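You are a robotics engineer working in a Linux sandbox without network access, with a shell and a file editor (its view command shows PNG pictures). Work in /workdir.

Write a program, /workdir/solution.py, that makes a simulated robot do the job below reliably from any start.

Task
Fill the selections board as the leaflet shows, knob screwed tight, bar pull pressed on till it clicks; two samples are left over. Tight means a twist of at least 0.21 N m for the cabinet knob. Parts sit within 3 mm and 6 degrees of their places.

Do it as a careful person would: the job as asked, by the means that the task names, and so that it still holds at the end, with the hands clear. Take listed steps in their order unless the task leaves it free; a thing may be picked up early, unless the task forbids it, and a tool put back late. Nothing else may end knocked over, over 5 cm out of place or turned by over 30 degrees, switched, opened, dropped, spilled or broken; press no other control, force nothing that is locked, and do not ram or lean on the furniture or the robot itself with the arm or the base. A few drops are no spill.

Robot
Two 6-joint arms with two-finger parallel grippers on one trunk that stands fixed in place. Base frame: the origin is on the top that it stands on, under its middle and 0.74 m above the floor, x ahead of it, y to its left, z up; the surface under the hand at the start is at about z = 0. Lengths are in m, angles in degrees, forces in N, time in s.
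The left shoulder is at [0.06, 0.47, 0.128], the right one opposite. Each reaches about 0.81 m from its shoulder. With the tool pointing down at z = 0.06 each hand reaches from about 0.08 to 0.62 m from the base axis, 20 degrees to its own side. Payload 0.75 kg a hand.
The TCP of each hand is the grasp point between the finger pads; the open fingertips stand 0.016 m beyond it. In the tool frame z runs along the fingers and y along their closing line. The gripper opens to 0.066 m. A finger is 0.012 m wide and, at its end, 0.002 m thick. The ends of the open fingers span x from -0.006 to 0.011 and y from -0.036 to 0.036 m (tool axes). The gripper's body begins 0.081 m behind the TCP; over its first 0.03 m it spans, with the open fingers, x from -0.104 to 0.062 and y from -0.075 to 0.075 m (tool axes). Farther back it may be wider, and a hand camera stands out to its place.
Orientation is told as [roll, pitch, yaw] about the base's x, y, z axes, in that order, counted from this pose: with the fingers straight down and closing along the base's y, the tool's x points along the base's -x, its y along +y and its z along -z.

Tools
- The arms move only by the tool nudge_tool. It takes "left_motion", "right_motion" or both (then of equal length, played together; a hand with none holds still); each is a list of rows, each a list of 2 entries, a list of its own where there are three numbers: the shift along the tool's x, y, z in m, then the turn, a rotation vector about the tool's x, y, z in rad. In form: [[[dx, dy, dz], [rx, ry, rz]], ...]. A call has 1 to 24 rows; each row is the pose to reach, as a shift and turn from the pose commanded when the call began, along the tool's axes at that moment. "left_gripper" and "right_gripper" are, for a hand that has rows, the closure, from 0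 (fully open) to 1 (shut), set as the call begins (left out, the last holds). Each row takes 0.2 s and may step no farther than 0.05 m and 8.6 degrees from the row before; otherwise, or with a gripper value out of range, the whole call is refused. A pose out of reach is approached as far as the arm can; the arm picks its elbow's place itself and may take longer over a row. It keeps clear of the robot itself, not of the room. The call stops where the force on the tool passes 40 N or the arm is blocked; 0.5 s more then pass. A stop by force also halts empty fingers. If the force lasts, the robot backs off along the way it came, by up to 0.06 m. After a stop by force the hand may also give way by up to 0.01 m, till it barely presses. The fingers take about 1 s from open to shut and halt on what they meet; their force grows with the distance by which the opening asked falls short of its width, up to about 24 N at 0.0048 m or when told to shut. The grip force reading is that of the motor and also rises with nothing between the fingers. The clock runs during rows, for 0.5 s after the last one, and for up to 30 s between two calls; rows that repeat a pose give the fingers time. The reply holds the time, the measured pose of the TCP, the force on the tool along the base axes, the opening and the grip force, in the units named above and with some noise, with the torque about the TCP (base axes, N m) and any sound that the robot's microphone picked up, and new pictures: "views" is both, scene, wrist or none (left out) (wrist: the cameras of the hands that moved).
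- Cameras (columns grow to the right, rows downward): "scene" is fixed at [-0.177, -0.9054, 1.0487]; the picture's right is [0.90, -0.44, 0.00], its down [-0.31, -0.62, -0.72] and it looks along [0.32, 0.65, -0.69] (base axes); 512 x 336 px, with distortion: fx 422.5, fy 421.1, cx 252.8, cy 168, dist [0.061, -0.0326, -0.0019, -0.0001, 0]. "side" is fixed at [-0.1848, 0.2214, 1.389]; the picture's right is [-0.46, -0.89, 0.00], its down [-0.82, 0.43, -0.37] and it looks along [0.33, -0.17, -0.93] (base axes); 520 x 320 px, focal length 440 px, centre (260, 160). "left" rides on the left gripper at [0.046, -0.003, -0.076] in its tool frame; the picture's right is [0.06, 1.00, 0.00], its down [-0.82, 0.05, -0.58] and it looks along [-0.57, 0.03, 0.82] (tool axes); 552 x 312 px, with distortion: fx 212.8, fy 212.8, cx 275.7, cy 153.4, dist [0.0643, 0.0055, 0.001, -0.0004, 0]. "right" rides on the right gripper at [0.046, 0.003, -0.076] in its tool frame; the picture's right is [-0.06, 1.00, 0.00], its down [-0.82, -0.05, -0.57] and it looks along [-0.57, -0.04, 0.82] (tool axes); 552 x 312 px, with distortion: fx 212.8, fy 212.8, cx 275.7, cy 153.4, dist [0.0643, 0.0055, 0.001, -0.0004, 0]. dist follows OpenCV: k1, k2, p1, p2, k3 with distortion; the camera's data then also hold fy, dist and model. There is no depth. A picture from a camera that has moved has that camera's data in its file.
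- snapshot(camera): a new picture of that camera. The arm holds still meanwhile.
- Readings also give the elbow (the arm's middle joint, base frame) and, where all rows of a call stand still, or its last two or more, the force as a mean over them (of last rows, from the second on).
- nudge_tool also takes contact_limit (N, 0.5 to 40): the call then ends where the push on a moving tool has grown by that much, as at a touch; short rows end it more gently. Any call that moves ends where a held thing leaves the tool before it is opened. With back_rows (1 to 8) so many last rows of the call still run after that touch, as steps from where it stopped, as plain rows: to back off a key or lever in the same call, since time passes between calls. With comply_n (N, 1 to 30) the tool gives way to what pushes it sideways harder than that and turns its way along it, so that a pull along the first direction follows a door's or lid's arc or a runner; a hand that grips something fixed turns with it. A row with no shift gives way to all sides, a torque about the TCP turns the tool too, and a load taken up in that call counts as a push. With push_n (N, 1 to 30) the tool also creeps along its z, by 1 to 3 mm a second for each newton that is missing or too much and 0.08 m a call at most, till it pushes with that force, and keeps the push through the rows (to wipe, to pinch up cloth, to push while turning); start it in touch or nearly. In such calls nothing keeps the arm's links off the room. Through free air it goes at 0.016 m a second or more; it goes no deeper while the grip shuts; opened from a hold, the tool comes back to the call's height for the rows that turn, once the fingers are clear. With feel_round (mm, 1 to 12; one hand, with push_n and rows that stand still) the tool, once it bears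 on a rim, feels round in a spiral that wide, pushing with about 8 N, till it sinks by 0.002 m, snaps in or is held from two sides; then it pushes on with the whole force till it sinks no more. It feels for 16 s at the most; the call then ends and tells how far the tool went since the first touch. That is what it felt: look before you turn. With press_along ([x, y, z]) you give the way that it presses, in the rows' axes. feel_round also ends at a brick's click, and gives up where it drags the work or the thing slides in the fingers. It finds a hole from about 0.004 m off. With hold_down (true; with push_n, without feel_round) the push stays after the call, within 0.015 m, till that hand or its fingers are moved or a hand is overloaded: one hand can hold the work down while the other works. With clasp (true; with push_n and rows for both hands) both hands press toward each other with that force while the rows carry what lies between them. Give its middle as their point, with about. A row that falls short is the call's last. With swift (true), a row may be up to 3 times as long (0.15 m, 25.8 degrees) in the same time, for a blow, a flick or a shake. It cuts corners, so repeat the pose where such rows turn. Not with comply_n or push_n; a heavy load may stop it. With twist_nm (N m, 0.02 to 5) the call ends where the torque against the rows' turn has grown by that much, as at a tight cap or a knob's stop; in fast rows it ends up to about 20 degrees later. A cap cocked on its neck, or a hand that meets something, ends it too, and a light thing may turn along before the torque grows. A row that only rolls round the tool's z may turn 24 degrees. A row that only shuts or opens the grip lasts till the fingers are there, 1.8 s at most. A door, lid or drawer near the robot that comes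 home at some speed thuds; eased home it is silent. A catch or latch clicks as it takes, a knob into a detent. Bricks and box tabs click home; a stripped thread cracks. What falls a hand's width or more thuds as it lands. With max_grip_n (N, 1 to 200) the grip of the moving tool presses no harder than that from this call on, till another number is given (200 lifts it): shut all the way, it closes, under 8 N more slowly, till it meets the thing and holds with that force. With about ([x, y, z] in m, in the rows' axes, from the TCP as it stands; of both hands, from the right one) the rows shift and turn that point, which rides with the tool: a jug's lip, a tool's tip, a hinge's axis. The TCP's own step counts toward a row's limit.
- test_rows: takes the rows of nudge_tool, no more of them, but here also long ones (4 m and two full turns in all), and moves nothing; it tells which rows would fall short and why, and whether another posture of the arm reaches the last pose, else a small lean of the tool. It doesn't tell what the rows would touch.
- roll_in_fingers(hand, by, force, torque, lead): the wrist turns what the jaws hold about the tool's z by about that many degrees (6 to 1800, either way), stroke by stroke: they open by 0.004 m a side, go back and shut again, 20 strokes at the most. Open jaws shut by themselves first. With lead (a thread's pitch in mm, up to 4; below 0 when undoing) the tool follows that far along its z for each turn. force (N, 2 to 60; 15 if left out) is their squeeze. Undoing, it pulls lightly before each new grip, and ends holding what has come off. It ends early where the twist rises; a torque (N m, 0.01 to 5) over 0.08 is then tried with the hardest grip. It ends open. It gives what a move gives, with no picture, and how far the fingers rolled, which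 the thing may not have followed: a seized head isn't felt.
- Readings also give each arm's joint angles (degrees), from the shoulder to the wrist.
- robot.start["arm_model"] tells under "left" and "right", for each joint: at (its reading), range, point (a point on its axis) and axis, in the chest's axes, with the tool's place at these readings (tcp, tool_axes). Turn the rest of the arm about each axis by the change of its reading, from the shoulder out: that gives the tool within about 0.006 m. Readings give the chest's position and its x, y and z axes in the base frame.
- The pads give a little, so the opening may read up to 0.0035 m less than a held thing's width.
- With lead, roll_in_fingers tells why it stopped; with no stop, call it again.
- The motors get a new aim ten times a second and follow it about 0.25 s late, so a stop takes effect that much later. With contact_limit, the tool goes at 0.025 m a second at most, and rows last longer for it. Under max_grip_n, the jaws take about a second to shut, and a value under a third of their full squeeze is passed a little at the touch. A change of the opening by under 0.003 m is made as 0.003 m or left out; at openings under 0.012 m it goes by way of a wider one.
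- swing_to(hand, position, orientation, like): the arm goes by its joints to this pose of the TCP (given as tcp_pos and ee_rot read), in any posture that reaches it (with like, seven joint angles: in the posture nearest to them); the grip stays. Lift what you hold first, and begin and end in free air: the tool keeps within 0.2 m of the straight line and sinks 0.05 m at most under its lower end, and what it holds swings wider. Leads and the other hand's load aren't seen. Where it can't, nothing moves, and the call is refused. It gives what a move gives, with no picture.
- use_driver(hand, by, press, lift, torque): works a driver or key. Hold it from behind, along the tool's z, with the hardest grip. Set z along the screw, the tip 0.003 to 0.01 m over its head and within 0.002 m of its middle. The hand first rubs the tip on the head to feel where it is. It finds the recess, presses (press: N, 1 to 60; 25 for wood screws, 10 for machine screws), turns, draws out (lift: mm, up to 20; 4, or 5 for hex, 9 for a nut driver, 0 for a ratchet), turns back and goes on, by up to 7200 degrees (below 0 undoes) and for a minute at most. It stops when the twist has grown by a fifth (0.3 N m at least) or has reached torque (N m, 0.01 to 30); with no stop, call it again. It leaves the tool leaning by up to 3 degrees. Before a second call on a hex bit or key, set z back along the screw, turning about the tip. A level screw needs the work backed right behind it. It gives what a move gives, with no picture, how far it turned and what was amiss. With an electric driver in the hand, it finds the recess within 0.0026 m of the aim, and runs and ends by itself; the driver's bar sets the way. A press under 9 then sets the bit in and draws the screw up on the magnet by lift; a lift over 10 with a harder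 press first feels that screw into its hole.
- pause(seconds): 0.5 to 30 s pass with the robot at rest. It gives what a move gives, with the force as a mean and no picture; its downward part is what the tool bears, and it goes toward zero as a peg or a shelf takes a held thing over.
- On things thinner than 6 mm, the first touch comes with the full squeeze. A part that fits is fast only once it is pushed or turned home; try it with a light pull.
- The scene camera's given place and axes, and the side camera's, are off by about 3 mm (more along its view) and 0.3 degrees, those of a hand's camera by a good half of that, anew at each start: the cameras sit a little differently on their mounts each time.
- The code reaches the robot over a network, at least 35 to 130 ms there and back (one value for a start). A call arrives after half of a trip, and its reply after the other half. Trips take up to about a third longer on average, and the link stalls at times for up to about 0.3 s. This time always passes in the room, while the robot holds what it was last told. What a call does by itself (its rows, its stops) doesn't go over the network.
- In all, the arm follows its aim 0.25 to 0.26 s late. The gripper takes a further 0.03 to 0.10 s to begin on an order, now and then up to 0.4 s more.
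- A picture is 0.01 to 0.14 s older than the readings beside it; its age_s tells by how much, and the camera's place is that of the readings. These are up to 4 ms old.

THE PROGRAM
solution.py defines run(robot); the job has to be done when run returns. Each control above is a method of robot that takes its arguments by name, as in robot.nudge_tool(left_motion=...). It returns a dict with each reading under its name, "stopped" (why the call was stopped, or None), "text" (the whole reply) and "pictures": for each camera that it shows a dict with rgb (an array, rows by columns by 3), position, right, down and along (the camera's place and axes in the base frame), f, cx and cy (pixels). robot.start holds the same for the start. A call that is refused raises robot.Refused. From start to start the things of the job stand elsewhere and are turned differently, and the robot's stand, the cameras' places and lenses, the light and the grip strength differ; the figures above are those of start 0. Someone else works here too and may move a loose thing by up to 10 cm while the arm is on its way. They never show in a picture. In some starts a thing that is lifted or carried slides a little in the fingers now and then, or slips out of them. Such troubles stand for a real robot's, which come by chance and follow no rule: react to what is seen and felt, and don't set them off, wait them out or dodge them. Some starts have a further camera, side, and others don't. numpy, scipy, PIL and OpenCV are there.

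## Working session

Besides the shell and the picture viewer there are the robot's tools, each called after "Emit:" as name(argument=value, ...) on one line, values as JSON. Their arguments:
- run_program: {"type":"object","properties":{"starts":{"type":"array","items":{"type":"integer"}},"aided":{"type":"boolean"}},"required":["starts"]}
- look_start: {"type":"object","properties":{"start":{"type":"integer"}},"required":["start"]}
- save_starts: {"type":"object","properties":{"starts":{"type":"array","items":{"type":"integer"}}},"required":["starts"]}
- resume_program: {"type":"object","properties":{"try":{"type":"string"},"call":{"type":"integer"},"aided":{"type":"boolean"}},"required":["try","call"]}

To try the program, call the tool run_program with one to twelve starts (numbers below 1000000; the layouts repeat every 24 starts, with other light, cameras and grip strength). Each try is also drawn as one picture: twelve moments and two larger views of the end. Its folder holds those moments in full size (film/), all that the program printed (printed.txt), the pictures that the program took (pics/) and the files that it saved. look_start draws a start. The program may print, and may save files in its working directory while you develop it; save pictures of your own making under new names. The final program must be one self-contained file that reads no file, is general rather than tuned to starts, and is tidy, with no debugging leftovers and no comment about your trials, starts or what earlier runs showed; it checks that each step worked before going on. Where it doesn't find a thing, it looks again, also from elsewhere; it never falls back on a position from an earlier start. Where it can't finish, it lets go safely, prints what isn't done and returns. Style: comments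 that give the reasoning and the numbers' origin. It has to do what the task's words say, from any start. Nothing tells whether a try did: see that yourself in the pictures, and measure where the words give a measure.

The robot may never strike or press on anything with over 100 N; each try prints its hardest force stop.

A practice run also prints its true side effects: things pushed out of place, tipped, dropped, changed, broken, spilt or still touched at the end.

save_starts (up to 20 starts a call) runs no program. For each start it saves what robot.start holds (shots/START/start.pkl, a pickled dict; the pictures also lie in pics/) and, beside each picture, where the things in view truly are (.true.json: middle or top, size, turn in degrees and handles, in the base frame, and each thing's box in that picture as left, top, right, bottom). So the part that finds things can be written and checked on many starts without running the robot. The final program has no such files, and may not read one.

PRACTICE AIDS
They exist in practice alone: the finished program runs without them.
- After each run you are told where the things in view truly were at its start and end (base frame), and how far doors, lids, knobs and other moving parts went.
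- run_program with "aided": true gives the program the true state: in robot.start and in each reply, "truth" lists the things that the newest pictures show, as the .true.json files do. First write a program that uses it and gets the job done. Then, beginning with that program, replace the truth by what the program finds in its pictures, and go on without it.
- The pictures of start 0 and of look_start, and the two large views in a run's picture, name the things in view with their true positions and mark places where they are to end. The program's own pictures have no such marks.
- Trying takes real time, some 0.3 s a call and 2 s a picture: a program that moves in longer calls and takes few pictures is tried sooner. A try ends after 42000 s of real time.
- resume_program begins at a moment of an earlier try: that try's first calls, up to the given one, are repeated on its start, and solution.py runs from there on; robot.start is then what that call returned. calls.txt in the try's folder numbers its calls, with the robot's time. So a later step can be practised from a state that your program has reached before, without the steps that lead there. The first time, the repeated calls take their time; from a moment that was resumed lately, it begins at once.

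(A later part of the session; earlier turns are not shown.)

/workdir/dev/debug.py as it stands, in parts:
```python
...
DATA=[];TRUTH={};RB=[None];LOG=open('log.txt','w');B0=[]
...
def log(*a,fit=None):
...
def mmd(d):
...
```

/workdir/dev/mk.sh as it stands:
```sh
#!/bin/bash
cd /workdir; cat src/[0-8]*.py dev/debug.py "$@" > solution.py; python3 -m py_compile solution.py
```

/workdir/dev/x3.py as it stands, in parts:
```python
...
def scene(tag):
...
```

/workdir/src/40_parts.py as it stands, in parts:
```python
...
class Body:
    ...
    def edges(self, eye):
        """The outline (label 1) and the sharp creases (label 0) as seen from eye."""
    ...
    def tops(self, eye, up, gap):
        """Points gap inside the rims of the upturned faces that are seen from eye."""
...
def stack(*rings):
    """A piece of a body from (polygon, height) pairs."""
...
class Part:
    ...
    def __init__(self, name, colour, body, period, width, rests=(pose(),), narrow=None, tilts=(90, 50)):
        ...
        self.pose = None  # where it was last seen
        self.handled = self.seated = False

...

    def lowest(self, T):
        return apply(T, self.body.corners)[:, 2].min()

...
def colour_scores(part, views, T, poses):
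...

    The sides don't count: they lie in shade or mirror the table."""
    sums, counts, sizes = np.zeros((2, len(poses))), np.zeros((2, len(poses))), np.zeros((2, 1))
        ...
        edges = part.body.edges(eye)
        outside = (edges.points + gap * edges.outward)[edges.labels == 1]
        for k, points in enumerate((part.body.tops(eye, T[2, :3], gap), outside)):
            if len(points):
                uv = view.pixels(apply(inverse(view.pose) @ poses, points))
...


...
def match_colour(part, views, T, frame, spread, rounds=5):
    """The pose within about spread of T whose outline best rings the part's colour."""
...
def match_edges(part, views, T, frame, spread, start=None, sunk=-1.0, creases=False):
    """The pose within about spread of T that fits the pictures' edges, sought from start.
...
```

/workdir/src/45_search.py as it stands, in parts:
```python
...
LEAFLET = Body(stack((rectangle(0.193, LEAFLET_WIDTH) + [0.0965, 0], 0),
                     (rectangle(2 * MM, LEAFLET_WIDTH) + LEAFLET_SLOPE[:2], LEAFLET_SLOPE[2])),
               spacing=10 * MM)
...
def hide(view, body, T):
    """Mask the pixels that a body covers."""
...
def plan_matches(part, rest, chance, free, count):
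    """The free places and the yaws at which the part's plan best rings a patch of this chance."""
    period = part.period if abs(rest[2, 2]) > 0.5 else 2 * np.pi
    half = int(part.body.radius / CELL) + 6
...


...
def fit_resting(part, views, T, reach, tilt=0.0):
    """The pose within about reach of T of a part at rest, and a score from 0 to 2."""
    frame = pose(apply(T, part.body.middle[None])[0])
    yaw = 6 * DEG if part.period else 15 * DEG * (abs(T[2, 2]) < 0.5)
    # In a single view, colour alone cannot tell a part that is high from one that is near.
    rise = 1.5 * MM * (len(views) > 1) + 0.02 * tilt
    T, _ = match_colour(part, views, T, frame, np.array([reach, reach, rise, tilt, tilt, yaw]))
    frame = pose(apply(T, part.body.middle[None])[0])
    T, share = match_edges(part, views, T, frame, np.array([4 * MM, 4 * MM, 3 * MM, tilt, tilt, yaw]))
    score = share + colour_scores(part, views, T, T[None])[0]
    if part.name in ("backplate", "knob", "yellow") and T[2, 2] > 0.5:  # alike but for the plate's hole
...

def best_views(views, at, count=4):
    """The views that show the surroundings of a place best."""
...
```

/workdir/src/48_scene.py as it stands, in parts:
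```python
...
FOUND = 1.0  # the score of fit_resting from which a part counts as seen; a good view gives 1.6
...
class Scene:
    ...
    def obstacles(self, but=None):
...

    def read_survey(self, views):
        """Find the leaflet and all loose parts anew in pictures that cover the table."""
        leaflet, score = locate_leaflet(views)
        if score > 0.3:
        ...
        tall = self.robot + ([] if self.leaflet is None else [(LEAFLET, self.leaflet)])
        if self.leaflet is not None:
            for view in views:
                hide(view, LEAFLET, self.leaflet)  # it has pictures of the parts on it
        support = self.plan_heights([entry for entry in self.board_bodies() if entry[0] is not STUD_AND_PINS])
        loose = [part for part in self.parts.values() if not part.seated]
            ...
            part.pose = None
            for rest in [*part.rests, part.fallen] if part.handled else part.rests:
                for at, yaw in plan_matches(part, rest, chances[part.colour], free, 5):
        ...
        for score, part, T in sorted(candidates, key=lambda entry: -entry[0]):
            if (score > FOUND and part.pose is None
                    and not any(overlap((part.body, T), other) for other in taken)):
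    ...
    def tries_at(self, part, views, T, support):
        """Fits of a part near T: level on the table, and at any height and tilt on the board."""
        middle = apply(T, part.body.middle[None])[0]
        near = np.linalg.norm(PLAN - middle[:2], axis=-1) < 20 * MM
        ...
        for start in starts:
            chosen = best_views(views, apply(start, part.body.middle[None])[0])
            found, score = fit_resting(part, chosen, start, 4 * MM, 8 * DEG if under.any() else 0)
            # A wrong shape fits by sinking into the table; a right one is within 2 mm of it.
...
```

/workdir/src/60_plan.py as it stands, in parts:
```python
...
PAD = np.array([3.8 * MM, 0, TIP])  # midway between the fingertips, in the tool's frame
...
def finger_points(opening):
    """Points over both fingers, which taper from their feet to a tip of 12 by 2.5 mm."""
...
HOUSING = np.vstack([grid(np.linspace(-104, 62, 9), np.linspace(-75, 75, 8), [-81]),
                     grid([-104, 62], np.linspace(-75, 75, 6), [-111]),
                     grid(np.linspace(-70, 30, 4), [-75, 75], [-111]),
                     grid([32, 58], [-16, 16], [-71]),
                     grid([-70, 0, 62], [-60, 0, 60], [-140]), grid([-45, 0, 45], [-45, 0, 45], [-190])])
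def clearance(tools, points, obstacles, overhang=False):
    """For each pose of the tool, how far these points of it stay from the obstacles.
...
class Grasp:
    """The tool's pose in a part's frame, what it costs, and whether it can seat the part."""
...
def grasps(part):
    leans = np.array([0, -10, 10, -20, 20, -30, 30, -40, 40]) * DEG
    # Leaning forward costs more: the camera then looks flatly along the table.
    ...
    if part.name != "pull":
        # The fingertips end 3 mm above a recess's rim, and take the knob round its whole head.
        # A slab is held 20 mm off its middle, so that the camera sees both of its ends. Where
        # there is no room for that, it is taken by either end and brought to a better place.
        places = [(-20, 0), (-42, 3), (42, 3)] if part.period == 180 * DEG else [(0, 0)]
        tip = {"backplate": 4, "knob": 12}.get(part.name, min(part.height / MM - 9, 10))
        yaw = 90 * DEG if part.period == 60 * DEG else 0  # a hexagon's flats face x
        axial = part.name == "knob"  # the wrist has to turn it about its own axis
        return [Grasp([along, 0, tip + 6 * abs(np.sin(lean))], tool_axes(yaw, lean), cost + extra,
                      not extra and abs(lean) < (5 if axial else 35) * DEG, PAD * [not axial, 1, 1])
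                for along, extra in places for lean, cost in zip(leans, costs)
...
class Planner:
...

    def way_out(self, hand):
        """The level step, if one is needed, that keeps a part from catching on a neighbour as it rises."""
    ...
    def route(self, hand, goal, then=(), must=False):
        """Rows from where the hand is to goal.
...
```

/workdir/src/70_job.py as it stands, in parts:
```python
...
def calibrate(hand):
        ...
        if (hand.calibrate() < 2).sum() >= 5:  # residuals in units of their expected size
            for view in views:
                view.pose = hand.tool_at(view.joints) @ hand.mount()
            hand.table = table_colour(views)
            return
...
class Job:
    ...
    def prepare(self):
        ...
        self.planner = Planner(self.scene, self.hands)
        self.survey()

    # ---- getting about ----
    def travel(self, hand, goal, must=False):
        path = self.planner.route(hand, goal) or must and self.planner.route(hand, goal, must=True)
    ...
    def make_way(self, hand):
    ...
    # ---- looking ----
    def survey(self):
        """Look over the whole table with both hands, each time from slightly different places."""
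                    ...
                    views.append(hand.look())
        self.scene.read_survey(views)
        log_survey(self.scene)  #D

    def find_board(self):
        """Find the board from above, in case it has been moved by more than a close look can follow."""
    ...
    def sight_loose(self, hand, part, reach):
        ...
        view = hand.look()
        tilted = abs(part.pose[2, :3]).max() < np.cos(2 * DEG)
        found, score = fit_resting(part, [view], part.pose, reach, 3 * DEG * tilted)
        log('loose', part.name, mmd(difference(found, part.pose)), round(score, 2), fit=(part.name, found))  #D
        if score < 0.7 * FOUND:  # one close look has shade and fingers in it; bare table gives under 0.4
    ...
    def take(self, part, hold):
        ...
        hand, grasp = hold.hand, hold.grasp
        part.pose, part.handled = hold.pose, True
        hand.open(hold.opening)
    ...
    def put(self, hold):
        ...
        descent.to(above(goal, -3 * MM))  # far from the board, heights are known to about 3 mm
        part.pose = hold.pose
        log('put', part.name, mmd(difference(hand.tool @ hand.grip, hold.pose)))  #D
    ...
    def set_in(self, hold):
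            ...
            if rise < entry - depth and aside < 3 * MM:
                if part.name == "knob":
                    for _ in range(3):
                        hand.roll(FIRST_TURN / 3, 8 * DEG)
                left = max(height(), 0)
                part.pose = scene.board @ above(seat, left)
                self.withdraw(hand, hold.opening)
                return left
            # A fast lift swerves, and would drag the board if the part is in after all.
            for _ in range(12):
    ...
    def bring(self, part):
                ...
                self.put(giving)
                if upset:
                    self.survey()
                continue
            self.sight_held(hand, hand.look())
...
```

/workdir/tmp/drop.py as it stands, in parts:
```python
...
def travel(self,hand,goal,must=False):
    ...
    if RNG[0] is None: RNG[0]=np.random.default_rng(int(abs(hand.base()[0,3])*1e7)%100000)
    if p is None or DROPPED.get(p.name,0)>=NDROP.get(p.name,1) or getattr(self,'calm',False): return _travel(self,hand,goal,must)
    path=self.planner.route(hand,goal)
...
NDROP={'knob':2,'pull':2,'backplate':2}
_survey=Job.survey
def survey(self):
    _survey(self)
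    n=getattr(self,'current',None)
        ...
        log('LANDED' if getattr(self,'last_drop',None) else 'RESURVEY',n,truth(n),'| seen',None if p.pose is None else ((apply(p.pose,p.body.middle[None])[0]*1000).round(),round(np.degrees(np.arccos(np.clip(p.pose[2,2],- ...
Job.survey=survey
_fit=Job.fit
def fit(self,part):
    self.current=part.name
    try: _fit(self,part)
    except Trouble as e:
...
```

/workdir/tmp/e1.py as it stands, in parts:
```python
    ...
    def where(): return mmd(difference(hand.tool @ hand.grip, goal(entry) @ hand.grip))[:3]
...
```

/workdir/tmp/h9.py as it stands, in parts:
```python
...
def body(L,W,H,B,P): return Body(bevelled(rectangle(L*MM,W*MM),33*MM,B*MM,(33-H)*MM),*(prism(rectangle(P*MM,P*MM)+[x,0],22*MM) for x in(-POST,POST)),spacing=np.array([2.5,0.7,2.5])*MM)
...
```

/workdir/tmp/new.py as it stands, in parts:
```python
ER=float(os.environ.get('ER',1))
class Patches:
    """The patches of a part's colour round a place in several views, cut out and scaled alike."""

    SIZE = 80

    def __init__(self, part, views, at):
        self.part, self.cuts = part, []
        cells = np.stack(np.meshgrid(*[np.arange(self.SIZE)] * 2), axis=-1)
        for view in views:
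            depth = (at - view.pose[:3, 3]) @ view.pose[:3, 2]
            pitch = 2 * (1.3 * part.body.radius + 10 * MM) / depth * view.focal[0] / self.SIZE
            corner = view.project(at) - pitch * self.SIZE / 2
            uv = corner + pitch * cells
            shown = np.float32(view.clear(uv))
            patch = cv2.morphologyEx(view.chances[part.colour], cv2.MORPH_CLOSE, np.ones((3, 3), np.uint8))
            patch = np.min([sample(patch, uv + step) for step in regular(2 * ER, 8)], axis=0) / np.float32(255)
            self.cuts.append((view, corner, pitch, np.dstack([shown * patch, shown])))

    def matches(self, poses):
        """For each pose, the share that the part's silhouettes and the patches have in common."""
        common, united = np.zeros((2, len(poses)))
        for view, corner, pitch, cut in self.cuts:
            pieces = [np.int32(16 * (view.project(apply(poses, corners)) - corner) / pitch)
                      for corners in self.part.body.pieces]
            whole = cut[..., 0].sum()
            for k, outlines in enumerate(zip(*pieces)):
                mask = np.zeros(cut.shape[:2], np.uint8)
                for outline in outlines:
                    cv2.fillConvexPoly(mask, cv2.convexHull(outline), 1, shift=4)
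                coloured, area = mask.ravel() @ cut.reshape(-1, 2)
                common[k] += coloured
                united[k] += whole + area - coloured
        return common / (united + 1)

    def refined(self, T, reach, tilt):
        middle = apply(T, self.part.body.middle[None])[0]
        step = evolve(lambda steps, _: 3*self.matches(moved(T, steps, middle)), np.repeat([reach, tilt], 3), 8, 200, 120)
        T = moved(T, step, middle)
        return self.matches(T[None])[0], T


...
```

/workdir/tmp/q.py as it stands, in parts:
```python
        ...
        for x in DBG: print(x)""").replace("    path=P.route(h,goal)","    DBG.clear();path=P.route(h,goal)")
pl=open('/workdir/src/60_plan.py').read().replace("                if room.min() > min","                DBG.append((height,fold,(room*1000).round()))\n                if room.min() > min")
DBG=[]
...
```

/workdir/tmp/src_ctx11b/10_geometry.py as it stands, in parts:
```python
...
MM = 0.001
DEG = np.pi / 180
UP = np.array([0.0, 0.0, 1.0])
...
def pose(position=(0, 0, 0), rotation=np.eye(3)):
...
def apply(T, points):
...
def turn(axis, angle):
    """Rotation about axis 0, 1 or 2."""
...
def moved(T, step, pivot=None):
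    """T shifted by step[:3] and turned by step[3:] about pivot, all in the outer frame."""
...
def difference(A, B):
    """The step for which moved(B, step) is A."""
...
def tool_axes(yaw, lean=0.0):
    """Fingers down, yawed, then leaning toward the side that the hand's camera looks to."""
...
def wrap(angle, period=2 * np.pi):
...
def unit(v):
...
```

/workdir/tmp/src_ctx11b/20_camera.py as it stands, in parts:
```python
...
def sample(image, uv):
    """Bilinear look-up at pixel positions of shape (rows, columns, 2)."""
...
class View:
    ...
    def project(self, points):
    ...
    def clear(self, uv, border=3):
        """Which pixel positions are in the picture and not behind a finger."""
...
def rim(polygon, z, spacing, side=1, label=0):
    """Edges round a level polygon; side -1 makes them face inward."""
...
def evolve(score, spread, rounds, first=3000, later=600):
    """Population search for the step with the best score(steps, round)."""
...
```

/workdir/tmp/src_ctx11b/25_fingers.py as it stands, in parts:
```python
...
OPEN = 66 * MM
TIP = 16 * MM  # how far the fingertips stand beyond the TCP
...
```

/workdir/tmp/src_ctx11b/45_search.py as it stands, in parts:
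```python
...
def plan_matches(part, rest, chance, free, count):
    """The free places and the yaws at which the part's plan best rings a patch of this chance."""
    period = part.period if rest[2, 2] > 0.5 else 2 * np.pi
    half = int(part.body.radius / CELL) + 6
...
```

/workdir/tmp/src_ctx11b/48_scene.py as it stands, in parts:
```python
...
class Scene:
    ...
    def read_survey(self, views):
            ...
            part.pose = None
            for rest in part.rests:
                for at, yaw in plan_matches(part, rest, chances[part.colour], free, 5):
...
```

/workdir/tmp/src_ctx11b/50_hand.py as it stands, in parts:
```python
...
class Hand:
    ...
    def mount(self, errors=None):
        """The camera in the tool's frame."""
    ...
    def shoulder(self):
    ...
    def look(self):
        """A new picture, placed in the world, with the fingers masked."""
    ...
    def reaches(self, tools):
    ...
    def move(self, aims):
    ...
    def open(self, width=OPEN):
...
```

View /workdir/tmp/a.png

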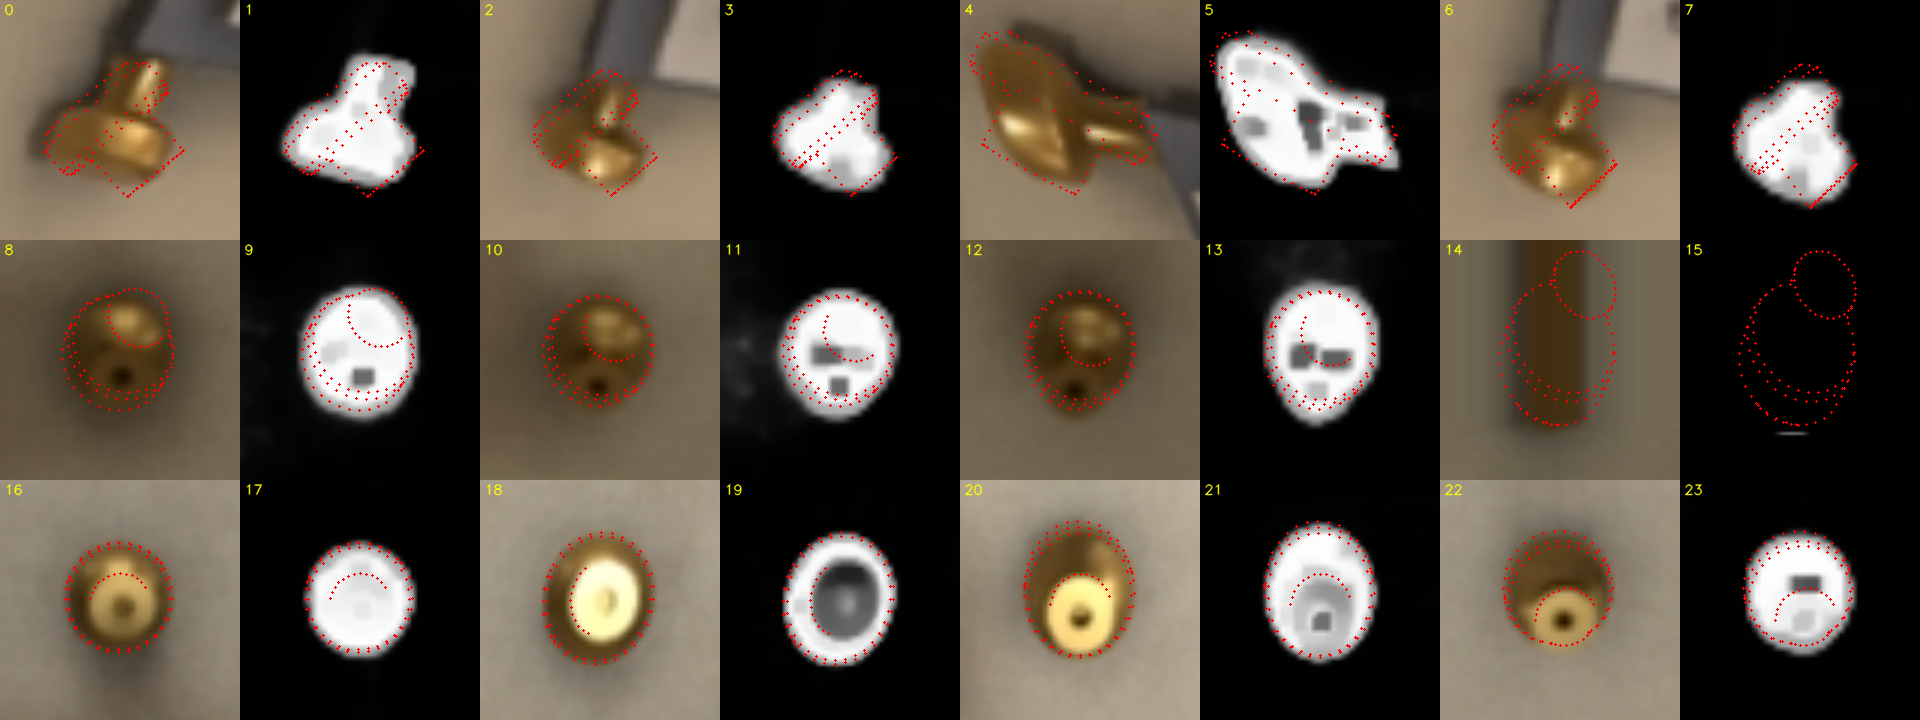

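```bash
cd /workdir && python3 - <<'EOF'
def sub(p,*pairs):
    s=open(p).read()
    for a,b in pairs:
        assert s.count(a)==1,(p,a,s.count(a));s=s.replace(a,b)
    open(p,'w').write(s)
sub('src/40_parts.py',
("self.handled = self.seated = False","self.seated = False"),
('''    The sides don't count: they lie in shade or mirror the table."""''',
 '''    The sides don't count: they lie in shade or mirror the table. But a round part that has tipped
    over has no top to speak of, and is judged all round."""'''),
('''        outside = (edges.points + gap * edges.outward)[edges.labels == 1]
        for k, points in enumerate((part.body.tops(eye, T[2, :3], gap), outside)):
''','''        inside, outside = ((edges.points + way * gap * edges.outward)[edges.labels == 1] for way in (-1, 1))
        if part.period or abs(T[2, 2]) > 0.8:
            inside = part.body.tops(eye, T[2, :3], gap)
        for k, points in enumerate((inside, outside)):
'''))
sub('src/45_search.py',
("period = part.period if abs(rest[2, 2]) > 0.5 else","period = part.period if rest[2, 2] > 0.5 else"),
('''    yaw = 6 * DEG if part.period else 15 * DEG * (abs(T[2, 2]) < 0.5)
''','''    # One look, which may be along its axis, tells little of the yaw of a round part that has tipped.
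    yaw = 6 * DEG if part.period else (15 if len(views) > 1 else 2) * DEG * (abs(T[2, 2]) < 0.5)
'''),
('''def best_views(''','''class Patches:
    """The patches of a part's colour round a place in several views, cut out and scaled alike."""

    CELLS = 80

    def __init__(self, part, views, at):
        self.body, self.cuts = part.body, []
        cells = np.stack(np.meshgrid(*[np.arange(self.CELLS)] * 2), axis=-1)
        for view in views:
            depth = (at - view.pose[:3, 3]) @ view.pose[:3, 2]
            across = 2 * (1.3 * part.body.radius + 10 * MM) / depth * view.focal[0]
            corner, pitch = view.project(at) - across / 2, across / self.CELLS
            # Closing fills in the specks of glare.
            patch = cv2.morphologyEx(view.chances[part.colour], cv2.MORPH_CLOSE, np.ones((3, 3), np.uint8))
            shown = np.float32(view.clear(corner + pitch * cells))
            coloured = shown * sample(patch, corner + pitch * cells) / 255
            self.cuts.append((view, corner, pitch, np.c_[coloured.ravel(), shown.ravel()]))

    def matches(self, poses):
        """For each pose, the share that the part's silhouettes and the patches have in common."""
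        common, united = np.zeros((2, len(poses)))
        for view, corner, pitch, cut in self.cuts:
            united += cut[:, 0].sum()
            pieces = [np.int32(16 * (view.project(apply(poses, corners)) - corner) / pitch)
                      for corners in self.body.pieces]
            for k, outlines in enumerate(zip(*pieces)):
                silhouette = np.zeros((self.CELLS, self.CELLS), np.uint8)
                for outline in outlines:
                    cv2.fillConvexPoly(silhouette, cv2.convexHull(outline), 1, shift=4)
                coloured, area = silhouette.ravel() @ cut
                common[k] += coloured
                united[k] += area - coloured
        return common / (united + 1)


def fit_fallen(part, views):
    """The pose, near where it was found, of a part that may lie in any attitude, and a score up to 3."""
    at = part.middle(part.pose)
    patches = Patches(part, views, at)
    axes = Rotation.from_quat(np.random.default_rng(0).normal(size=(2000, 4))).as_matrix()
    poses = pose(at - axes @ part.body.middle, axes)
    merits, starts = patches.matches(poses), [part.pose]
    for _ in range(10):  # the best attitudes whose axes are over 35 degrees apart
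        starts.append(poses[merits.argmax()])
        merits[axes[:, :, 2] @ starts[-1][:3, 2] > np.cos(35 * DEG)] = 0
    usual = np.arccos([T[2, 2] for T in (*part.rests, part.fallen)])
    fits = []
    for T in starts:
        step = evolve(lambda steps, _: 3 * patches.matches(moved(T, steps, at)),
                      np.repeat([6 * MM, 15 * DEG], 3), 8, 200, 120)
        T = part.right_side_up(moved(T, step, at))
        T, share = match_edges(part, views, T, pose(part.middle(T)), np.repeat([3 * MM, 8 * DEG], 3))
        likely = abs(np.arccos(np.clip(T[2, 2], -1, 1)) - usual).min() < 7 * DEG
        fits.append((T, 2 * patches.matches(T[None])[0] + share + 0.1 * likely))
    log('fallen', *[f'{np.degrees(np.arccos(np.clip(T[2, 2], -1, 1))):.0f}:{s:.2f}' for T, s in fits])  #D
    return max(fits, key=lambda fit: fit[1])


def best_views('''),
('''    frame = pose(apply(T, part.body.middle[None])[0])
    # One look''','''    # One look'''),
('''    T, _ = match_colour(part, views, T, frame, np.array([reach, reach, rise, tilt, tilt, yaw]))
    frame = pose(apply(T, part.body.middle[None])[0])
    T, share = match_edges(part, views, T, frame, np.array([4 * MM, 4 * MM, 3 * MM, tilt, tilt, yaw]))
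''','''    turns = [tilt, tilt, yaw]
    T, _ = match_colour(part, views, T, pose(part.middle(T)), np.array([reach, reach, rise, *turns]))
    T, share = match_edges(part, views, T, pose(part.middle(T)), np.array([4 * MM, 4 * MM, 3 * MM, *turns]))
'''))
sub('src/40_parts.py',
('''    def lowest(self, T):''','''    def middle(self, T):
        return apply(T, self.body.middle[None])[0]

    def right_side_up(self, T):
        """T, or the same turned over if it is upside down and the part is alike on both faces."""
        alike = len(self.body.pieces) == 1
        return T @ pose(self.height * UP, turn(0, np.pi)) if alike and T[2, 2] < 0 else T

    def lowest(self, T):'''))
sub('src/48_scene.py',
("for rest in [*part.rests, part.fallen] if part.handled else part.rests:","for rest in part.rests:"),
('''    def read_survey(self, views):
        """Find the leaflet and all loose parts anew in pictures that cover the table."""
''','''    def read_survey(self, views, sought=None):
        """Find the leaflet and all loose parts anew in pictures that cover the table.

        For the part that is sought a poor match will do, since a closer look is to follow."""
'''),
("if (score > FOUND and part.pose is None","if (score > FOUND * (0.3 if part is sought else 1) and part.pose is None"),
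("middle = apply(T, part.body.middle[None])[0]","middle = part.middle(T)"),
("chosen = best_views(views, apply(start, part.body.middle[None])[0])\n            found, score = fit_resting(part, chosen, start,","chosen = best_views(views, part.middle(start))\n            found, score = fit_resting(part, chosen, start,"))
sub('src/60_plan.py',
('''    leans = np.array([0, -10, 10''','''    if part.name == "knob":
        # To seat it, the fingers go round its whole head, with the wrist's axis on its own. The
        # slanting grasps, of which the most upright is best, serve to move it or to stand it up.
        tilt = np.arccos(np.clip(part.pose[2, 2], -1, 1))
        return [Grasp([0, 0, 12], tool_axes(0), on_tool=TIP * UP)] + [
            Grasp([0, 0, 21.5], tool_axes(0, lean), ((abs(lean) - tilt) / (30 * DEG)) ** 2, False,
                  PAD - 7 * MM * UP) for lean in np.array([-70, -55, -40, -20, 20, 35, 45, 55, 70]) * DEG]
    leans = np.array([0, -10, 10'''),
('''        # The fingertips end 3 mm above a recess's rim, and take the knob round its whole head.
''','''        # The fingertips end 3 mm above a recess's rim.
'''),
('''        tip = {"backplate": 4, "knob": 12}.get(part.name, min(part.height / MM - 9, 10))
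''','''        tip = 4 if part.name == "backplate" else min(part.height / MM - 9, 10)
'''),
('''        axial = part.name == "knob"  # the wrist has to turn it about its own axis
''',''),
('''not extra and abs(lean) < (5 if axial else 35) * DEG, PAD * [not axial, 1, 1])''','''not extra and abs(lean) < 35 * DEG)'''),
('''    def way_out(self, hand):''','''    def outlooks(self, hand, at):
        """Up to three poses of the tool that show a place from close by, and from different sides."""
        yaws, leans = (angles.ravel() * DEG for angles in np.meshgrid(np.arange(0, 360, 15), [20, 5, -10]))
        eye = apply(hand.mount(), 0.19 * unit(np.array([[0, -0.25, 1]])))[0]  # just beyond the fingertips
        axes = tool_axes(yaws, leans)
        tools = pose(at - axes @ eye, axes)
        room = clearance(tools, np.vstack([HOUSING, finger_points(OPEN)]), self.scene.obstacles())
        merits, chosen = np.where((room > 20 * MM) & (hand.reaches(tools) > 6 * DEG), 1 + leans, 0), []
        while len(chosen) < 3 and merits.max() > 0:
            chosen.append(tools[merits.argmax()])
            merits[abs(wrap(yaws - yaws[merits.argmax()])) < 80 * DEG] = 0
        return chosen

    def way_out(self, hand):'''))
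sub('src/70_job.py',
("part.pose, part.handled = hold.pose, True","part.pose = hold.pose"),
('''    def survey(self):''','''    def survey(self, sought=None):'''),
("self.scene.read_survey(views)","self.scene.read_survey(views, sought)"),
('''    def find_board(self):''','''    def seek(self, part):
        """Find a part that may have fallen: first on the table, then its attitude from close by."""
        self.survey(part)
        if part.pose is None:
            return
        at = part.middle(part.pose)
        # An arm works best about 0.4 m from its shoulder.
        for hand in sorted(self.hands, key=lambda hand: abs(np.linalg.norm(at - hand.shoulder) - 0.4)):
            views = []
            for tool in self.planner.outlooks(hand, at):
                self.make_way(hand)
                path = self.planner.route(hand, tool)
                if path is not None:
                    hand.move(path)
                    views.append(hand.look())
                    self.scene.hide_leaflet(views[-1])
            if len(views) > 1:
                found, score = fit_fallen(part, views)
                for d in DATA[-len(views):]: d['fits'] = [(part.name, found)]; d['near'] = part.pose  #D
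                log('inspected', part.name, hand.side, len(views), mmd(difference(found, part.pose)), round(score, 2))  #D
                part.pose = found if score > 1.2 * FOUND else None
                return

    def find_board(self):'''),
('''        tilted = abs(part.pose[2, :3]).max() < np.cos(2 * DEG)
        found, score = fit_resting(part, [view], part.pose, reach, 3 * DEG * tilted)
''','''        found, score = fit_resting(part, [view], part.pose, reach)
'''),
('''                if upset:
                    self.survey()
''','''                if upset:
                    self.seek(part)
'''),
('''        else:
            self.survey()

    def fit''','''        else:
            self.seek(part)

    def fit'''))
sub('src/48_scene.py',
('''        if self.leaflet is not None:
            for view in views:
                hide(view, LEAFLET, self.leaflet)  # it has pictures of the parts on it
''','''        for view in views:
            self.hide_leaflet(view)
'''),
('''    def read_survey(''','''    def hide_leaflet(self, view):
        if self.leaflet is not None:
            hide(view, LEAFLET, self.leaflet)  # it has pictures of the parts on it

    def read_survey('''))
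EOF
sed -i 's/^_survey=Job.survey/_survey=Job.seek/; s/^def survey(self):/def survey(self,part):/; s/^    _survey(self)/    _survey(self,part)/; s/^Job.survey=survey/Job.seek=survey/' tmp/drop.py
sed -i "s/^NDROP=.*/NDROP={'knob':3,'pull':1,'backplate':2}/; s/or getattr(self,'calm',False)/or p.pose[2,2]<0.9 and p.name!='pull'/" tmp/drop.py
sed -i 's/    try: _fit(self,part)/    try:\n        try: _fit(self,part)\n        except Trouble as e:\n            if not DROPPED.get(part.name,0)>1: raise\n            log("EXTRA");self.take_stock(part);_fit(self,part)/' tmp/drop.py
cat tmp/drop.py | tail -22; export OMP_NUM_THREADS=1; THR=9 python3 tmp/p.py 0 5 11
```

```text
    raise Trouble(f'the {p.name} was let go')
Job.travel=travel
NDROP={'knob':3,'pull':1,'backplate':2}
_survey=Job.seek
def survey(self,part):
    _survey(self,part)
    n=getattr(self,'current',None)
    if n:
        p=self.scene.parts[n]
        log('LANDED' if getattr(self,'last_drop',None) else 'RESURVEY',n,truth(n),'| seen',None if p.pose is None else ((apply(p.pose,p.body.middle[None])[0]*1000).round(),round(np.degrees(np.arccos(np.clip(p.pose[2,2],-1,1)))),round(p.score,2)));self.last_drop=None
Job.seek=survey
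_fit=Job.fit
def fit(self,part):
    self.current=part.name
    try:
        try: _fit(self,part)
        except Trouble as e:
            if not DROPPED.get(part.name,0)>1: raise
            log("EXTRA");self.take_stock(part);_fit(self,part)
    except Trouble as e:
        log('FAILED',part.name,e,truth(part.name));self.let_go()
Job.fit=fit
0 9 [orange r146 way[0.33 0.15] cl19 part8 m31]; [yellow r195 way[0. 0.] cl19 part10 m29]; pull:r c5.4 l-36 o9 ->[ 132. -320.]
5 11 pull:r c10.7 l-10 o9 ->[  60. -384.]; [pull r166 way[0.1  0.14] cl10 part10 m27]; pull:r c5.4 l-36 o9 ->[ 132. -320.]
11 9 [oak r176 way[-0.1  -0.35] cl5 part10 m29]; [marble r176 way[-0.1  -0.15] cl20 part10 m31]; pull:r c5.4 l-36 o9 ->[ 132. -320.]; [pull r154 way[ 0.72 -0.06] cl15 part10 m41]
```

```bash
cd /workdir && (cat tmp/drop.py; echo "ORDER[:]=['backplate','knob']") > tmp/drop2.py && dev/mk.sh tmp/drop2.py && cat > dev/dsum.sh <<'EOF'
#!/bin/bash
cd /workdir; for r in runs/$1_start*; do echo "== $r"; grep -E "${2:-LANDED|RESURVEY|FAILED|TROUBLE|EXTRA}" $r/log.txt | grep -v "was let go" | sed -E 's/ +/ /g; s/array|np.float64//g; s/[][()]//g; s/\.,/,/g; s/\. / /g' | cut -c1-${3:-120}; done
EOF
chmod +x dev/dsum.sh
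```

```text
(no output)
```

Emit:
run_program(starts=[200,203,204], aided=true)

```text
start 200: the program ran to its end; ended at 1693 s after 1011 calls; force stops 0; side effects: none; picture: runs/050_start200/film.png
truly, at the start (base frame, m): oak flooring sample middle [0.439, 0.436, 0.01], turned -96.0 degrees; walnut flooring sample middle [0.424, 0.224, 0.01], turned -103.0 degrees; marble counter sample middle [0.241, 0.307, 0.01], turned 53.0 degrees; granite counter sample middle [0.131, 0.101, 0.01], turned -141.0 degrees; teal hexagon tile middle [0.425, -0.262, 0.009], turned 95.0 degrees; orange hexagon tile middle [0.262, -0.244, 0.009], turned 12.0 degrees; green paint puck middle [0.113, -0.053, 0.009], turned 146.0 degrees; blue paint puck middle [0.394, -0.372, 0.009], turned -33.0 degrees; yellow paint puck middle [0.463, -0.332, 0.009], turned -91.0 degrees; knob backplate middle [0.166, -0.355, 0.005], turned 12.0 degrees; cabinet knob middle [0.134, -0.255, 0.015], turned 91.0 degrees; bar pull middle [0.322, -0.468, 0.007], turned 52.0 degrees; ash flooring sample middle [0.36, 0.3, 0.01], turned -90.0 degrees; selections board middle [0.305, -0.01, 0.023], turned -90.0 degrees; selections leaflet middle [0.586, -0.068, 0.133], turned -85.0 degrees; pink paint puck middle [0.222, -0.31, 0.009], turned -90.0 degrees
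truly, at the end (base frame, m): oak flooring sample middle [0.439, 0.436, 0.01], turned -96.0 degrees; walnut flooring sample middle [0.424, 0.224, 0.01], turned -103.0 degrees; marble counter sample middle [0.241, 0.307, 0.01], turned 53.0 degrees; granite counter sample middle [0.131, 0.101, 0.01], turned -141.0 degrees; teal hexagon tile middle [0.425, -0.262, 0.009], turned 95.0 degrees; orange hexagon tile middle [0.262, -0.244, 0.009], turned 12.0 degrees; green paint puck middle [0.113, -0.053, 0.009], turned 146.0 degrees; blue paint puck middle [0.394, -0.372, 0.009], turned -33.0 degrees; yellow paint puck middle [0.463, -0.332, 0.009], turned -91.0 degrees; knob backplate middle [0.345, -0.106, 0.03], turned 71.0 degrees; cabinet knob middle [0.345, -0.105, 0.05], turned -113.0 degrees; bar pull middle [0.322, -0.468, 0.007], turned 52.0 degrees; ash flooring sample middle [0.36, 0.3, 0.01], turned -90.0 degrees; pink paint puck middle [0.222, -0.31, 0.009], turned -90.0 degrees; porch column middle [0.428, 0.795, 0.024], turned -90.0 degrees
backplate: the backplate was let go
backplate: the backplate was let go
knob: the knob was let go
knob: the knob was let go
knob: the knob was let go
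The board is filled.
calls 1011 t 1693.4

start 203: the program ran to its end; ended at 2722 s after 1638 calls; force stops 0; side effects: none; picture: runs/050_start203/film.png
truly, at the start (base frame, m): oak flooring sample middle [0.224, 0.413, 0.01], turned 164.0 degrees; walnut flooring sample middle [0.4, 0.228, 0.01], turned 95.0 degrees; marble counter sample middle [0.071, 0.3, 0.01], turned -123.0 degrees; granite counter sample middle [0.187, 0.229, 0.01], turned 112.0 degrees; teal hexagon tile middle [0.455, -0.399, 0.009], turned 169.0 degrees; orange hexagon tile middle [0.279, -0.239, 0.009], turned -64.0 degrees; green paint puck middle [0.355, -0.45, 0.009], turned -30.0 degrees; blue paint puck middle [0.101, -0.23, 0.009], turned 13.0 degrees; yellow paint puck middle [0.498, -0.221, 0.009], turned 150.0 degrees; knob backplate middle [0.354, -0.337, 0.005], turned 11.0 degrees; cabinet knob middle [0.428, -0.482, 0.015], turned -7.0 degrees; bar pull middle [0.214, -0.412, 0.007], turned -5.0 degrees; selections board middle [0.305, -0.01, 0.023], turned -90.0 degrees; ash flooring sample middle [0.36, 0.3, 0.01], turned -90.0 degrees; pink paint puck middle [0.222, -0.31, 0.009], turned -90.0 degrees; selections leaflet middle [0.6, 0.079, 0.133], turned -84.0 degrees
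truly, at the end (base frame, m): oak flooring sample middle [0.224, 0.413, 0.01], turned 164.0 degrees; walnut flooring sample middle [0.4, 0.228, 0.01], turned 95.0 degrees; marble counter sample middle [0.071, 0.3, 0.01], turned -123.0 degrees; granite counter sample middle [0.187, 0.229, 0.01], turned 112.0 degrees; teal hexagon tile middle [0.455, -0.399, 0.009], turned 169.0 degrees; orange hexagon tile middle [0.279, -0.239, 0.009], turned -64.0 degrees; green paint puck middle [0.355, -0.45, 0.009], turned -30.0 degrees; blue paint puck middle [0.027, -0.227, 0.009], turned 17.0 degrees; yellow paint puck middle [0.498, -0.221, 0.009], turned 150.0 degrees; knob backplate middle [0.34, -0.114, 0.03], turned 101.0 degrees; cabinet knob middle [0.34, -0.114, 0.05], turned -77.0 degrees; bar pull middle [0.214, -0.412, 0.007], turned -5.0 degrees; ash flooring sample middle [0.36, 0.3, 0.01], turned -90.0 degrees; pink paint puck middle [0.222, -0.31, 0.009], turned -90.0 degrees; selections board middle [0.303, -0.018, 0.023], turned -91.0 degrees
backplate: the backplate was let go
backplate: the backplate was let go
knob: the knob was let go
knob: the fingers have not got hold of the knob
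knob: the knob has slipped out of the fingers
knob: the knob was let go
knob: the knob was let go
knob: the knob has slipped out of the fingers
knob: the knob has slipped out of the fingers
The board is filled.
calls 1638 t 2722.1

start 204: the program ran to its end; ended at 1690 s after 977 calls; force stops 0; side effects: none; picture: runs/050_start204/film.png
truly, at the start (base frame, m): oak flooring sample middle [0.494, 0.442, 0.01], turned -112.0 degrees; walnut flooring sample middle [0.432, 0.224, 0.01], turned 88.0 degrees; marble counter sample middle [0.289, 0.373, 0.01], turned 12.0 degrees; granite counter sample middle [0.1, 0.118, 0.01], turned -157.0 degrees; teal hexagon tile middle [0.369, -0.453, 0.009], turned -1.0 degrees; orange hexagon tile middle [0.102, -0.093, 0.009], turned -31.0 degrees; green paint puck middle [0.101, -0.208, 0.009], turned -146.0 degrees; blue paint puck middle [0.468, -0.106, 0.009], turned 151.0 degrees; yellow paint puck middle [0.411, -0.388, 0.009], turned -166.0 degrees; knob backplate middle [0.252, -0.424, 0.005], turned -18.0 degrees; cabinet knob middle [0.379, -0.324, 0.015], turned -18.0 degrees; bar pull middle [0.419, -0.249, 0.007], turned 75.0 degrees; selections board middle [0.305, -0.01, 0.023], turned -90.0 degrees; ash flooring sample middle [0.36, 0.3, 0.01], turned -90.0 degrees; pink paint puck middle [0.222, -0.31, 0.009], turned -90.0 degrees; selections leaflet middle [0.614, 0.007, 0.133], turned -92.0 degrees
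truly, at the end (base frame, m): oak flooring sample middle [0.494, 0.442, 0.01], turned -112.0 degrees; walnut flooring sample middle [0.432, 0.224, 0.01], turned 88.0 degrees; marble counter sample middle [0.289, 0.373, 0.01], turned 12.0 degrees; granite counter sample middle [0.1, 0.118, 0.01], turned -157.0 degrees; teal hexagon tile middle [0.369, -0.453, 0.009], turned -1.0 degrees; orange hexagon tile middle [0.092, 0.003, 0.009], turned -37.0 degrees; green paint puck middle [0.101, -0.208, 0.009], turned -146.0 degrees; blue paint puck middle [0.468, -0.106, 0.009], turned 151.0 degrees; yellow paint puck middle [0.411, -0.388, 0.009], turned -166.0 degrees; knob backplate middle [0.344, -0.106, 0.03], turned 81.0 degrees; cabinet knob middle [0.344, -0.105, 0.05], turned -176.0 degrees; bar pull middle [0.419, -0.249, 0.007], turned 74.0 degrees; ash flooring sample middle [0.36, 0.3, 0.01], turned -90.0 degrees; pink paint puck middle [0.222, -0.31, 0.009], turned -90.0 degrees; porch column middle [0.428, 0.795, 0.024], turned -90.0 degrees; selections board middle [0.305, -0.01, 0.023], turned -90.0 degrees
backplate: the backplate was let go
backplate: the backplate was let go
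knob: the knob was let go
knob: the knob was let go
knob: the knob was let go
The board is filled.
calls 977 t 1690.4
```

```bash
cd /workdir; dev/dsum.sh 050 "LANDED|RESURVEY|FAILED|TROUBLE|EXTRA|inspected|plan knob" 100
```

```text
== runs/050_start200
185 inspected backplate right 3 -0 0.1 -0.5 1.3 0.1 4.6 2.72
185 LANDED backplate T -50 -241 118 y31.0 t1 | seen  9, -194, 5, 1, 1.83
276 inspected backplate right 3  -0.4 0.3 -0 0.3 0.6 -101.4 2.74
276 LANDED backplate T 18 -234 5 y15.0 t0 | seen  18, -234, 5, 1, 1.93
321 plan knob right 1.0 lean 0 0 open 50 50 True  71 -10 143 -1 45 -7 52 25 86 -1 67 -101.
406 inspected knob right 2  4.1 15.1 20.6 -109.5 -40.7 49.9 2.64
406 LANDED knob T-261 -329 15 y171.0 t180 | seen -261, -329, 14, 180, 1.57
408 plan knob right 6.3 lean -46 59 open 35.2 35.2 False  92 10 134 3 80 -1 126 19 133 -70 64 146.
501 inspected knob right 3  0.6 -0.7 -0.5 -71.6 -40.2 -32.5 2.49
501 RESURVEY knob T-251 -128 13 y127.0 t67 | seen -251, -128, 13, 67, 1.84
503 plan knob right 5.2 lean -12 55 open 50 50 False  83 12 116 12 56 44 121 20 123 -57 69 140.
523 plan knob right 1.0 lean 0 0 open 50 50 True  91 7 121 -1 49 58 52 25 86 -1 67 -101.
616 inspected knob right 3  -15.5 -0 29.9 -38 -121.8 -21  2.41
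616 LANDED knob T 38 -146 45 y113.0 t180 | seen  38, -146, 44, 180, 1.61
618 plan knob right 6.1 lean -46 59 open 35.2 35.2 False  26 20 108 52 62 57 126 19 133 -70 64 146.
708 inspected knob right 3  0.5 -0.4 -0 -13.8 -8.6 -6.8 2.55
708 RESURVEY knob T-250 -131 13 y70.0 t67 | seen -250, -131, 14, 67, 1.83
710 plan knob right 5.2 lean -12 55 open 50 50 False  84 12 116 10 58 52 115 15 133 -63 64 143.
730 plan knob right 1.0 lean 0 0 open 50 50 True  83 4 126 -1 48 19 52 25 86 -1 67 -101.
820 inspected knob right 3  0.2 0.2 -1.1 2.2 -1.1 153.4 2.45
820 LANDED knob T-32 -93 33 y114.0 t0 | seen -32, -93, 33, 0, 1.74
822 plan knob right 1.2 lean 0 0 open 50 50 True  60 20 98 0 60 53 52 25 86 -1 67 -101.
== runs/050_start203
188 inspected backplate right 3 -0.7 -0.1 0.5 0.7 2.5 26.3 2.76
188 LANDED backplate T 53 -131 35 y65.0 t0 | seen  53, -131, 35, 1, 1.95
279 inspected backplate right 3  0.1 -0.2 -0.2 -0.8 1.2 -108.1 2.76
279 LANDED backplate T 45 -123 35 y91.0 t0 | seen  45, -123, 35, 1, 1.91
322 plan knob right 1.0 lean 0 0 open 50 50 True  -3 14 112 0 54 -2 51 25 85 1 70 -99.
411 inspected knob right 3  -6.2 11.9 18.5 -62.8 -95 37.1 2.54
411 LANDED knob T 83 -526 15 y-65.0 t180 | seen  83, -526, 13, 180, 1.49
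413 plan knob right 10.7 lean 0 0 open 35.2 35.2 False -12 8 118 1 54 -6 81 46 54 1 80 52.
505 inspected knob right 3  -0.7 -18.2 11.1 151 -3.6 23.9 2.13
505 RESURVEY knob T-178 89 15 y-39.0 t180 | seen  37, -97, 34, 139, 1.56
507 plan knob right 6.2 lean -5 59 open 35.2 35.2 False  50 28 82 2 75 6 113 17 135 -79 60 149.
523 TROUBLE the fingers have not got hold of the knob T-178 89 15 y-39.0 t180 
603 inspected knob left 3  2 14.3 22.1 -55.7 -122.5 88.6 2.53
603 RESURVEY knob T-178 89 15 y-39.0 t180 | seen -178, 89, 14, 180, 1.44
605 plan knob left 6.4 lean -46 59 open 35.2 35.2 False 101 11 131 -81 37 -56 119 27 115 -52 78 147.
701 inspected knob left 3 -0.9 -1.2 -0.8 -1.1 1.6 -0.3 2.44
701 RESURVEY knob T-229 163 13 y-33.0 t69 | seen -229, 162, 13, 71, 1.88
703 plan knob left 6.9 lean -26 45 open 50 50 False  71 11 123 28 54 53 70 34 90 55 47 -104.
728 plan knob right 1.1 lean 0 0 open 50 50 True  79 19 103 1 58 110 51 25 85 1 70 -99.
738 TROUBLE the knob has slipped out of the fingers T-181 -59 15 y-153.0 t0 
814 inspected knob right 3  0.2 -0.2 -0.1 -0.1 -0.2 -11.7 2.58
814 RESURVEY knob T-181 -59 15 y-153.0 t0 | seen -181, -59, 14, 0, 1.83
816 plan knob right 1.1 lean 0 0 open 50 50 True  79 18 104 1 58 107 50 25 85 1 70 -99.
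911 inspected knob right 3  -12.9 0.4 34.7 -128.9 -79.1 -48.3 2.27
911 LANDED knob T -11 -130 45 y-22.0 t180 | seen  -11, -130, 44, 180, 1.54
913 plan knob right 6.0 lean -46 59 open 35.2 35.2 False  31 17 113 54 64 59 113 17 135 -79 60 149.
1004 inspected knob right 3  0 -0.8 1.3 -101 -36.2 -39.8 2.33
1004 RESURVEY knob T-205 -108 13 y163.0 t69 | seen -205, -108, 13, 70, 1.76
1006 plan knob right 6.5 lean -25 45 open 50 50 False  68 20 107 24 69 34 6 19 117 59 56 -124.
1027 plan knob right 0.9 lean 0 0 open 50 50 True  27 18 104 1 58 -2 51 25 85 1 70 -99.
1119 inspected knob right 3  -11 -15.2 27.7 -26 -125.6 -82  2.3
1119 LANDED knob T 36 -143 45 y121.0 t180 | seen  36, -143, 44, 180, 1.69
1121 plan knob right 6.1 lean -46 59 open 35.2 35.2 False  26 19 109 55 63 62 113 17 135 -79 60 149.
1211 inspected knob right 3  0.4 -0.1 -0.2 -71.5 -48.1 -35.1 2.33
1211 RESURVEY knob T-206 -104 13 y-14.0 t67 | seen -206, -104, 13, 67, 1.79
1213 plan knob right 5.4 lean -12 55 open 50 50 False  77 18 106 8 66 43 109 14 134 -77 56 142.
1226 TROUBLE the knob has slipped out of the fingers T-199 -147 15 y14.0 t0 
1226 EXTRA
1303 inspected knob right 3  0 -0.2 -0.1 -0.1 0.1 -3.8 2.57
1303 RESURVEY knob T-199 -147 15 y14.0 t0 | seen -199, -147, 15, 0, 1.42
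1305 plan knob right 1.0 lean 0 0 open 50 50 True  80 4 125 1 51 24 50 25 85 1 70 -99.
1320 TROUBLE the knob has slipped out of the fingers T-198 -175 14 y-35.0 t68 
1397 inspected knob right 3 -0.1 -0.2 0.1 -0.8 1.4 0.1 2.31
1397 RESURVEY knob T-200 -174 13 y-34.0 t67 | seen -200, -174, 13, 68, 1.86
1399 plan knob right 7.8 lean -13 55 open 50 50 False  82 -8 142 -4 33 -158 3 28 108 58 73 -134.
1420 plan knob right 0.9 lean 0 0 open 50 50 True  27 18 104 1 58 -2 51 25 85 1 70 -99.
== runs/050_start204
187 inspected backplate right 3  0.2 0.5 -1.2 0.1 -0.5 6.5 2.71
187 LANDED backplate T -59 -419 5 y-11.0 t0 | seen  -59, -418, 4, 0, 1.94
278 inspected backplate right 3  0.5 0.3 -1.2 -0.2 0.6 -132.2 2.8
278 LANDED backplate T -26 -388 5 y9.0 t0 | seen  -26, -388, 4, 0, 1.9
316 plan knob right 0.9 lean 0 0 open 50 50 True  22 10 116 3 53 -4 50 25 85 3 69 -97.
405 inspected knob right 3  -9.4 -21.6 21.5 -109.1 -57.7 -98.1 1.84
405 LANDED knob T 89 -194 19 y-44.0 t141 | seen  89, -194, 19, 141, 1.55
407 plan knob right 9.8 lean -7 59 open 35.2 35.2 False  40 21 97 -5 63 -52 -8 15 140 74 64 -152.
496 inspected knob right 3 -0.3 1 -0.3 2 -1.6 -0.8 2.48
496 RESURVEY knob T 10 -299 13 y46.0 t67 | seen  10, -298, 13, 67, 1.82
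498 plan knob right 5.3 lean -12 55 open 50 50 False  39 8 122 -10 57 -42 122 21 121 -51 73 145.
521 plan knob right 1.1 lean 0 0 open 50 50 True  93 7 121 3 51 81 50 25 85 3 69 -97.
613 inspected knob right 3  0.9 1.2 -1.6 0.4 -0.7 -5.8 2.32
613 LANDED knob T 7 -134 45 y141.0 t0 | seen  7, -133, 44, 1, 1.7
615 plan knob right 0.9 lean 1 0 open 50 50 True  50 17 99 3 63 -31 50 25 85 3 69 -97.
704 inspected knob right 3  -0.3 0.5 -0.3 32.4 17.1 -14.4 2.31
704 LANDED knob T-184 -312 13 y-73.0 t67 | seen -184, -312, 13, 67, 1.77
706 plan knob right 12.4 lean -19 -1 open 50 50 False  79 -10 146 -8 60 56 94 7 121 2 51 -82.
727 plan knob right 5.6 lean -14 55 open 50 50 False  83 8 122 21 52 75 122 21 121 -51 73 145.
751 plan knob right 1.1 lean 0 0 open 50 50 True  93 7 121 3 51 81 50 25 85 3 69 -97.
```

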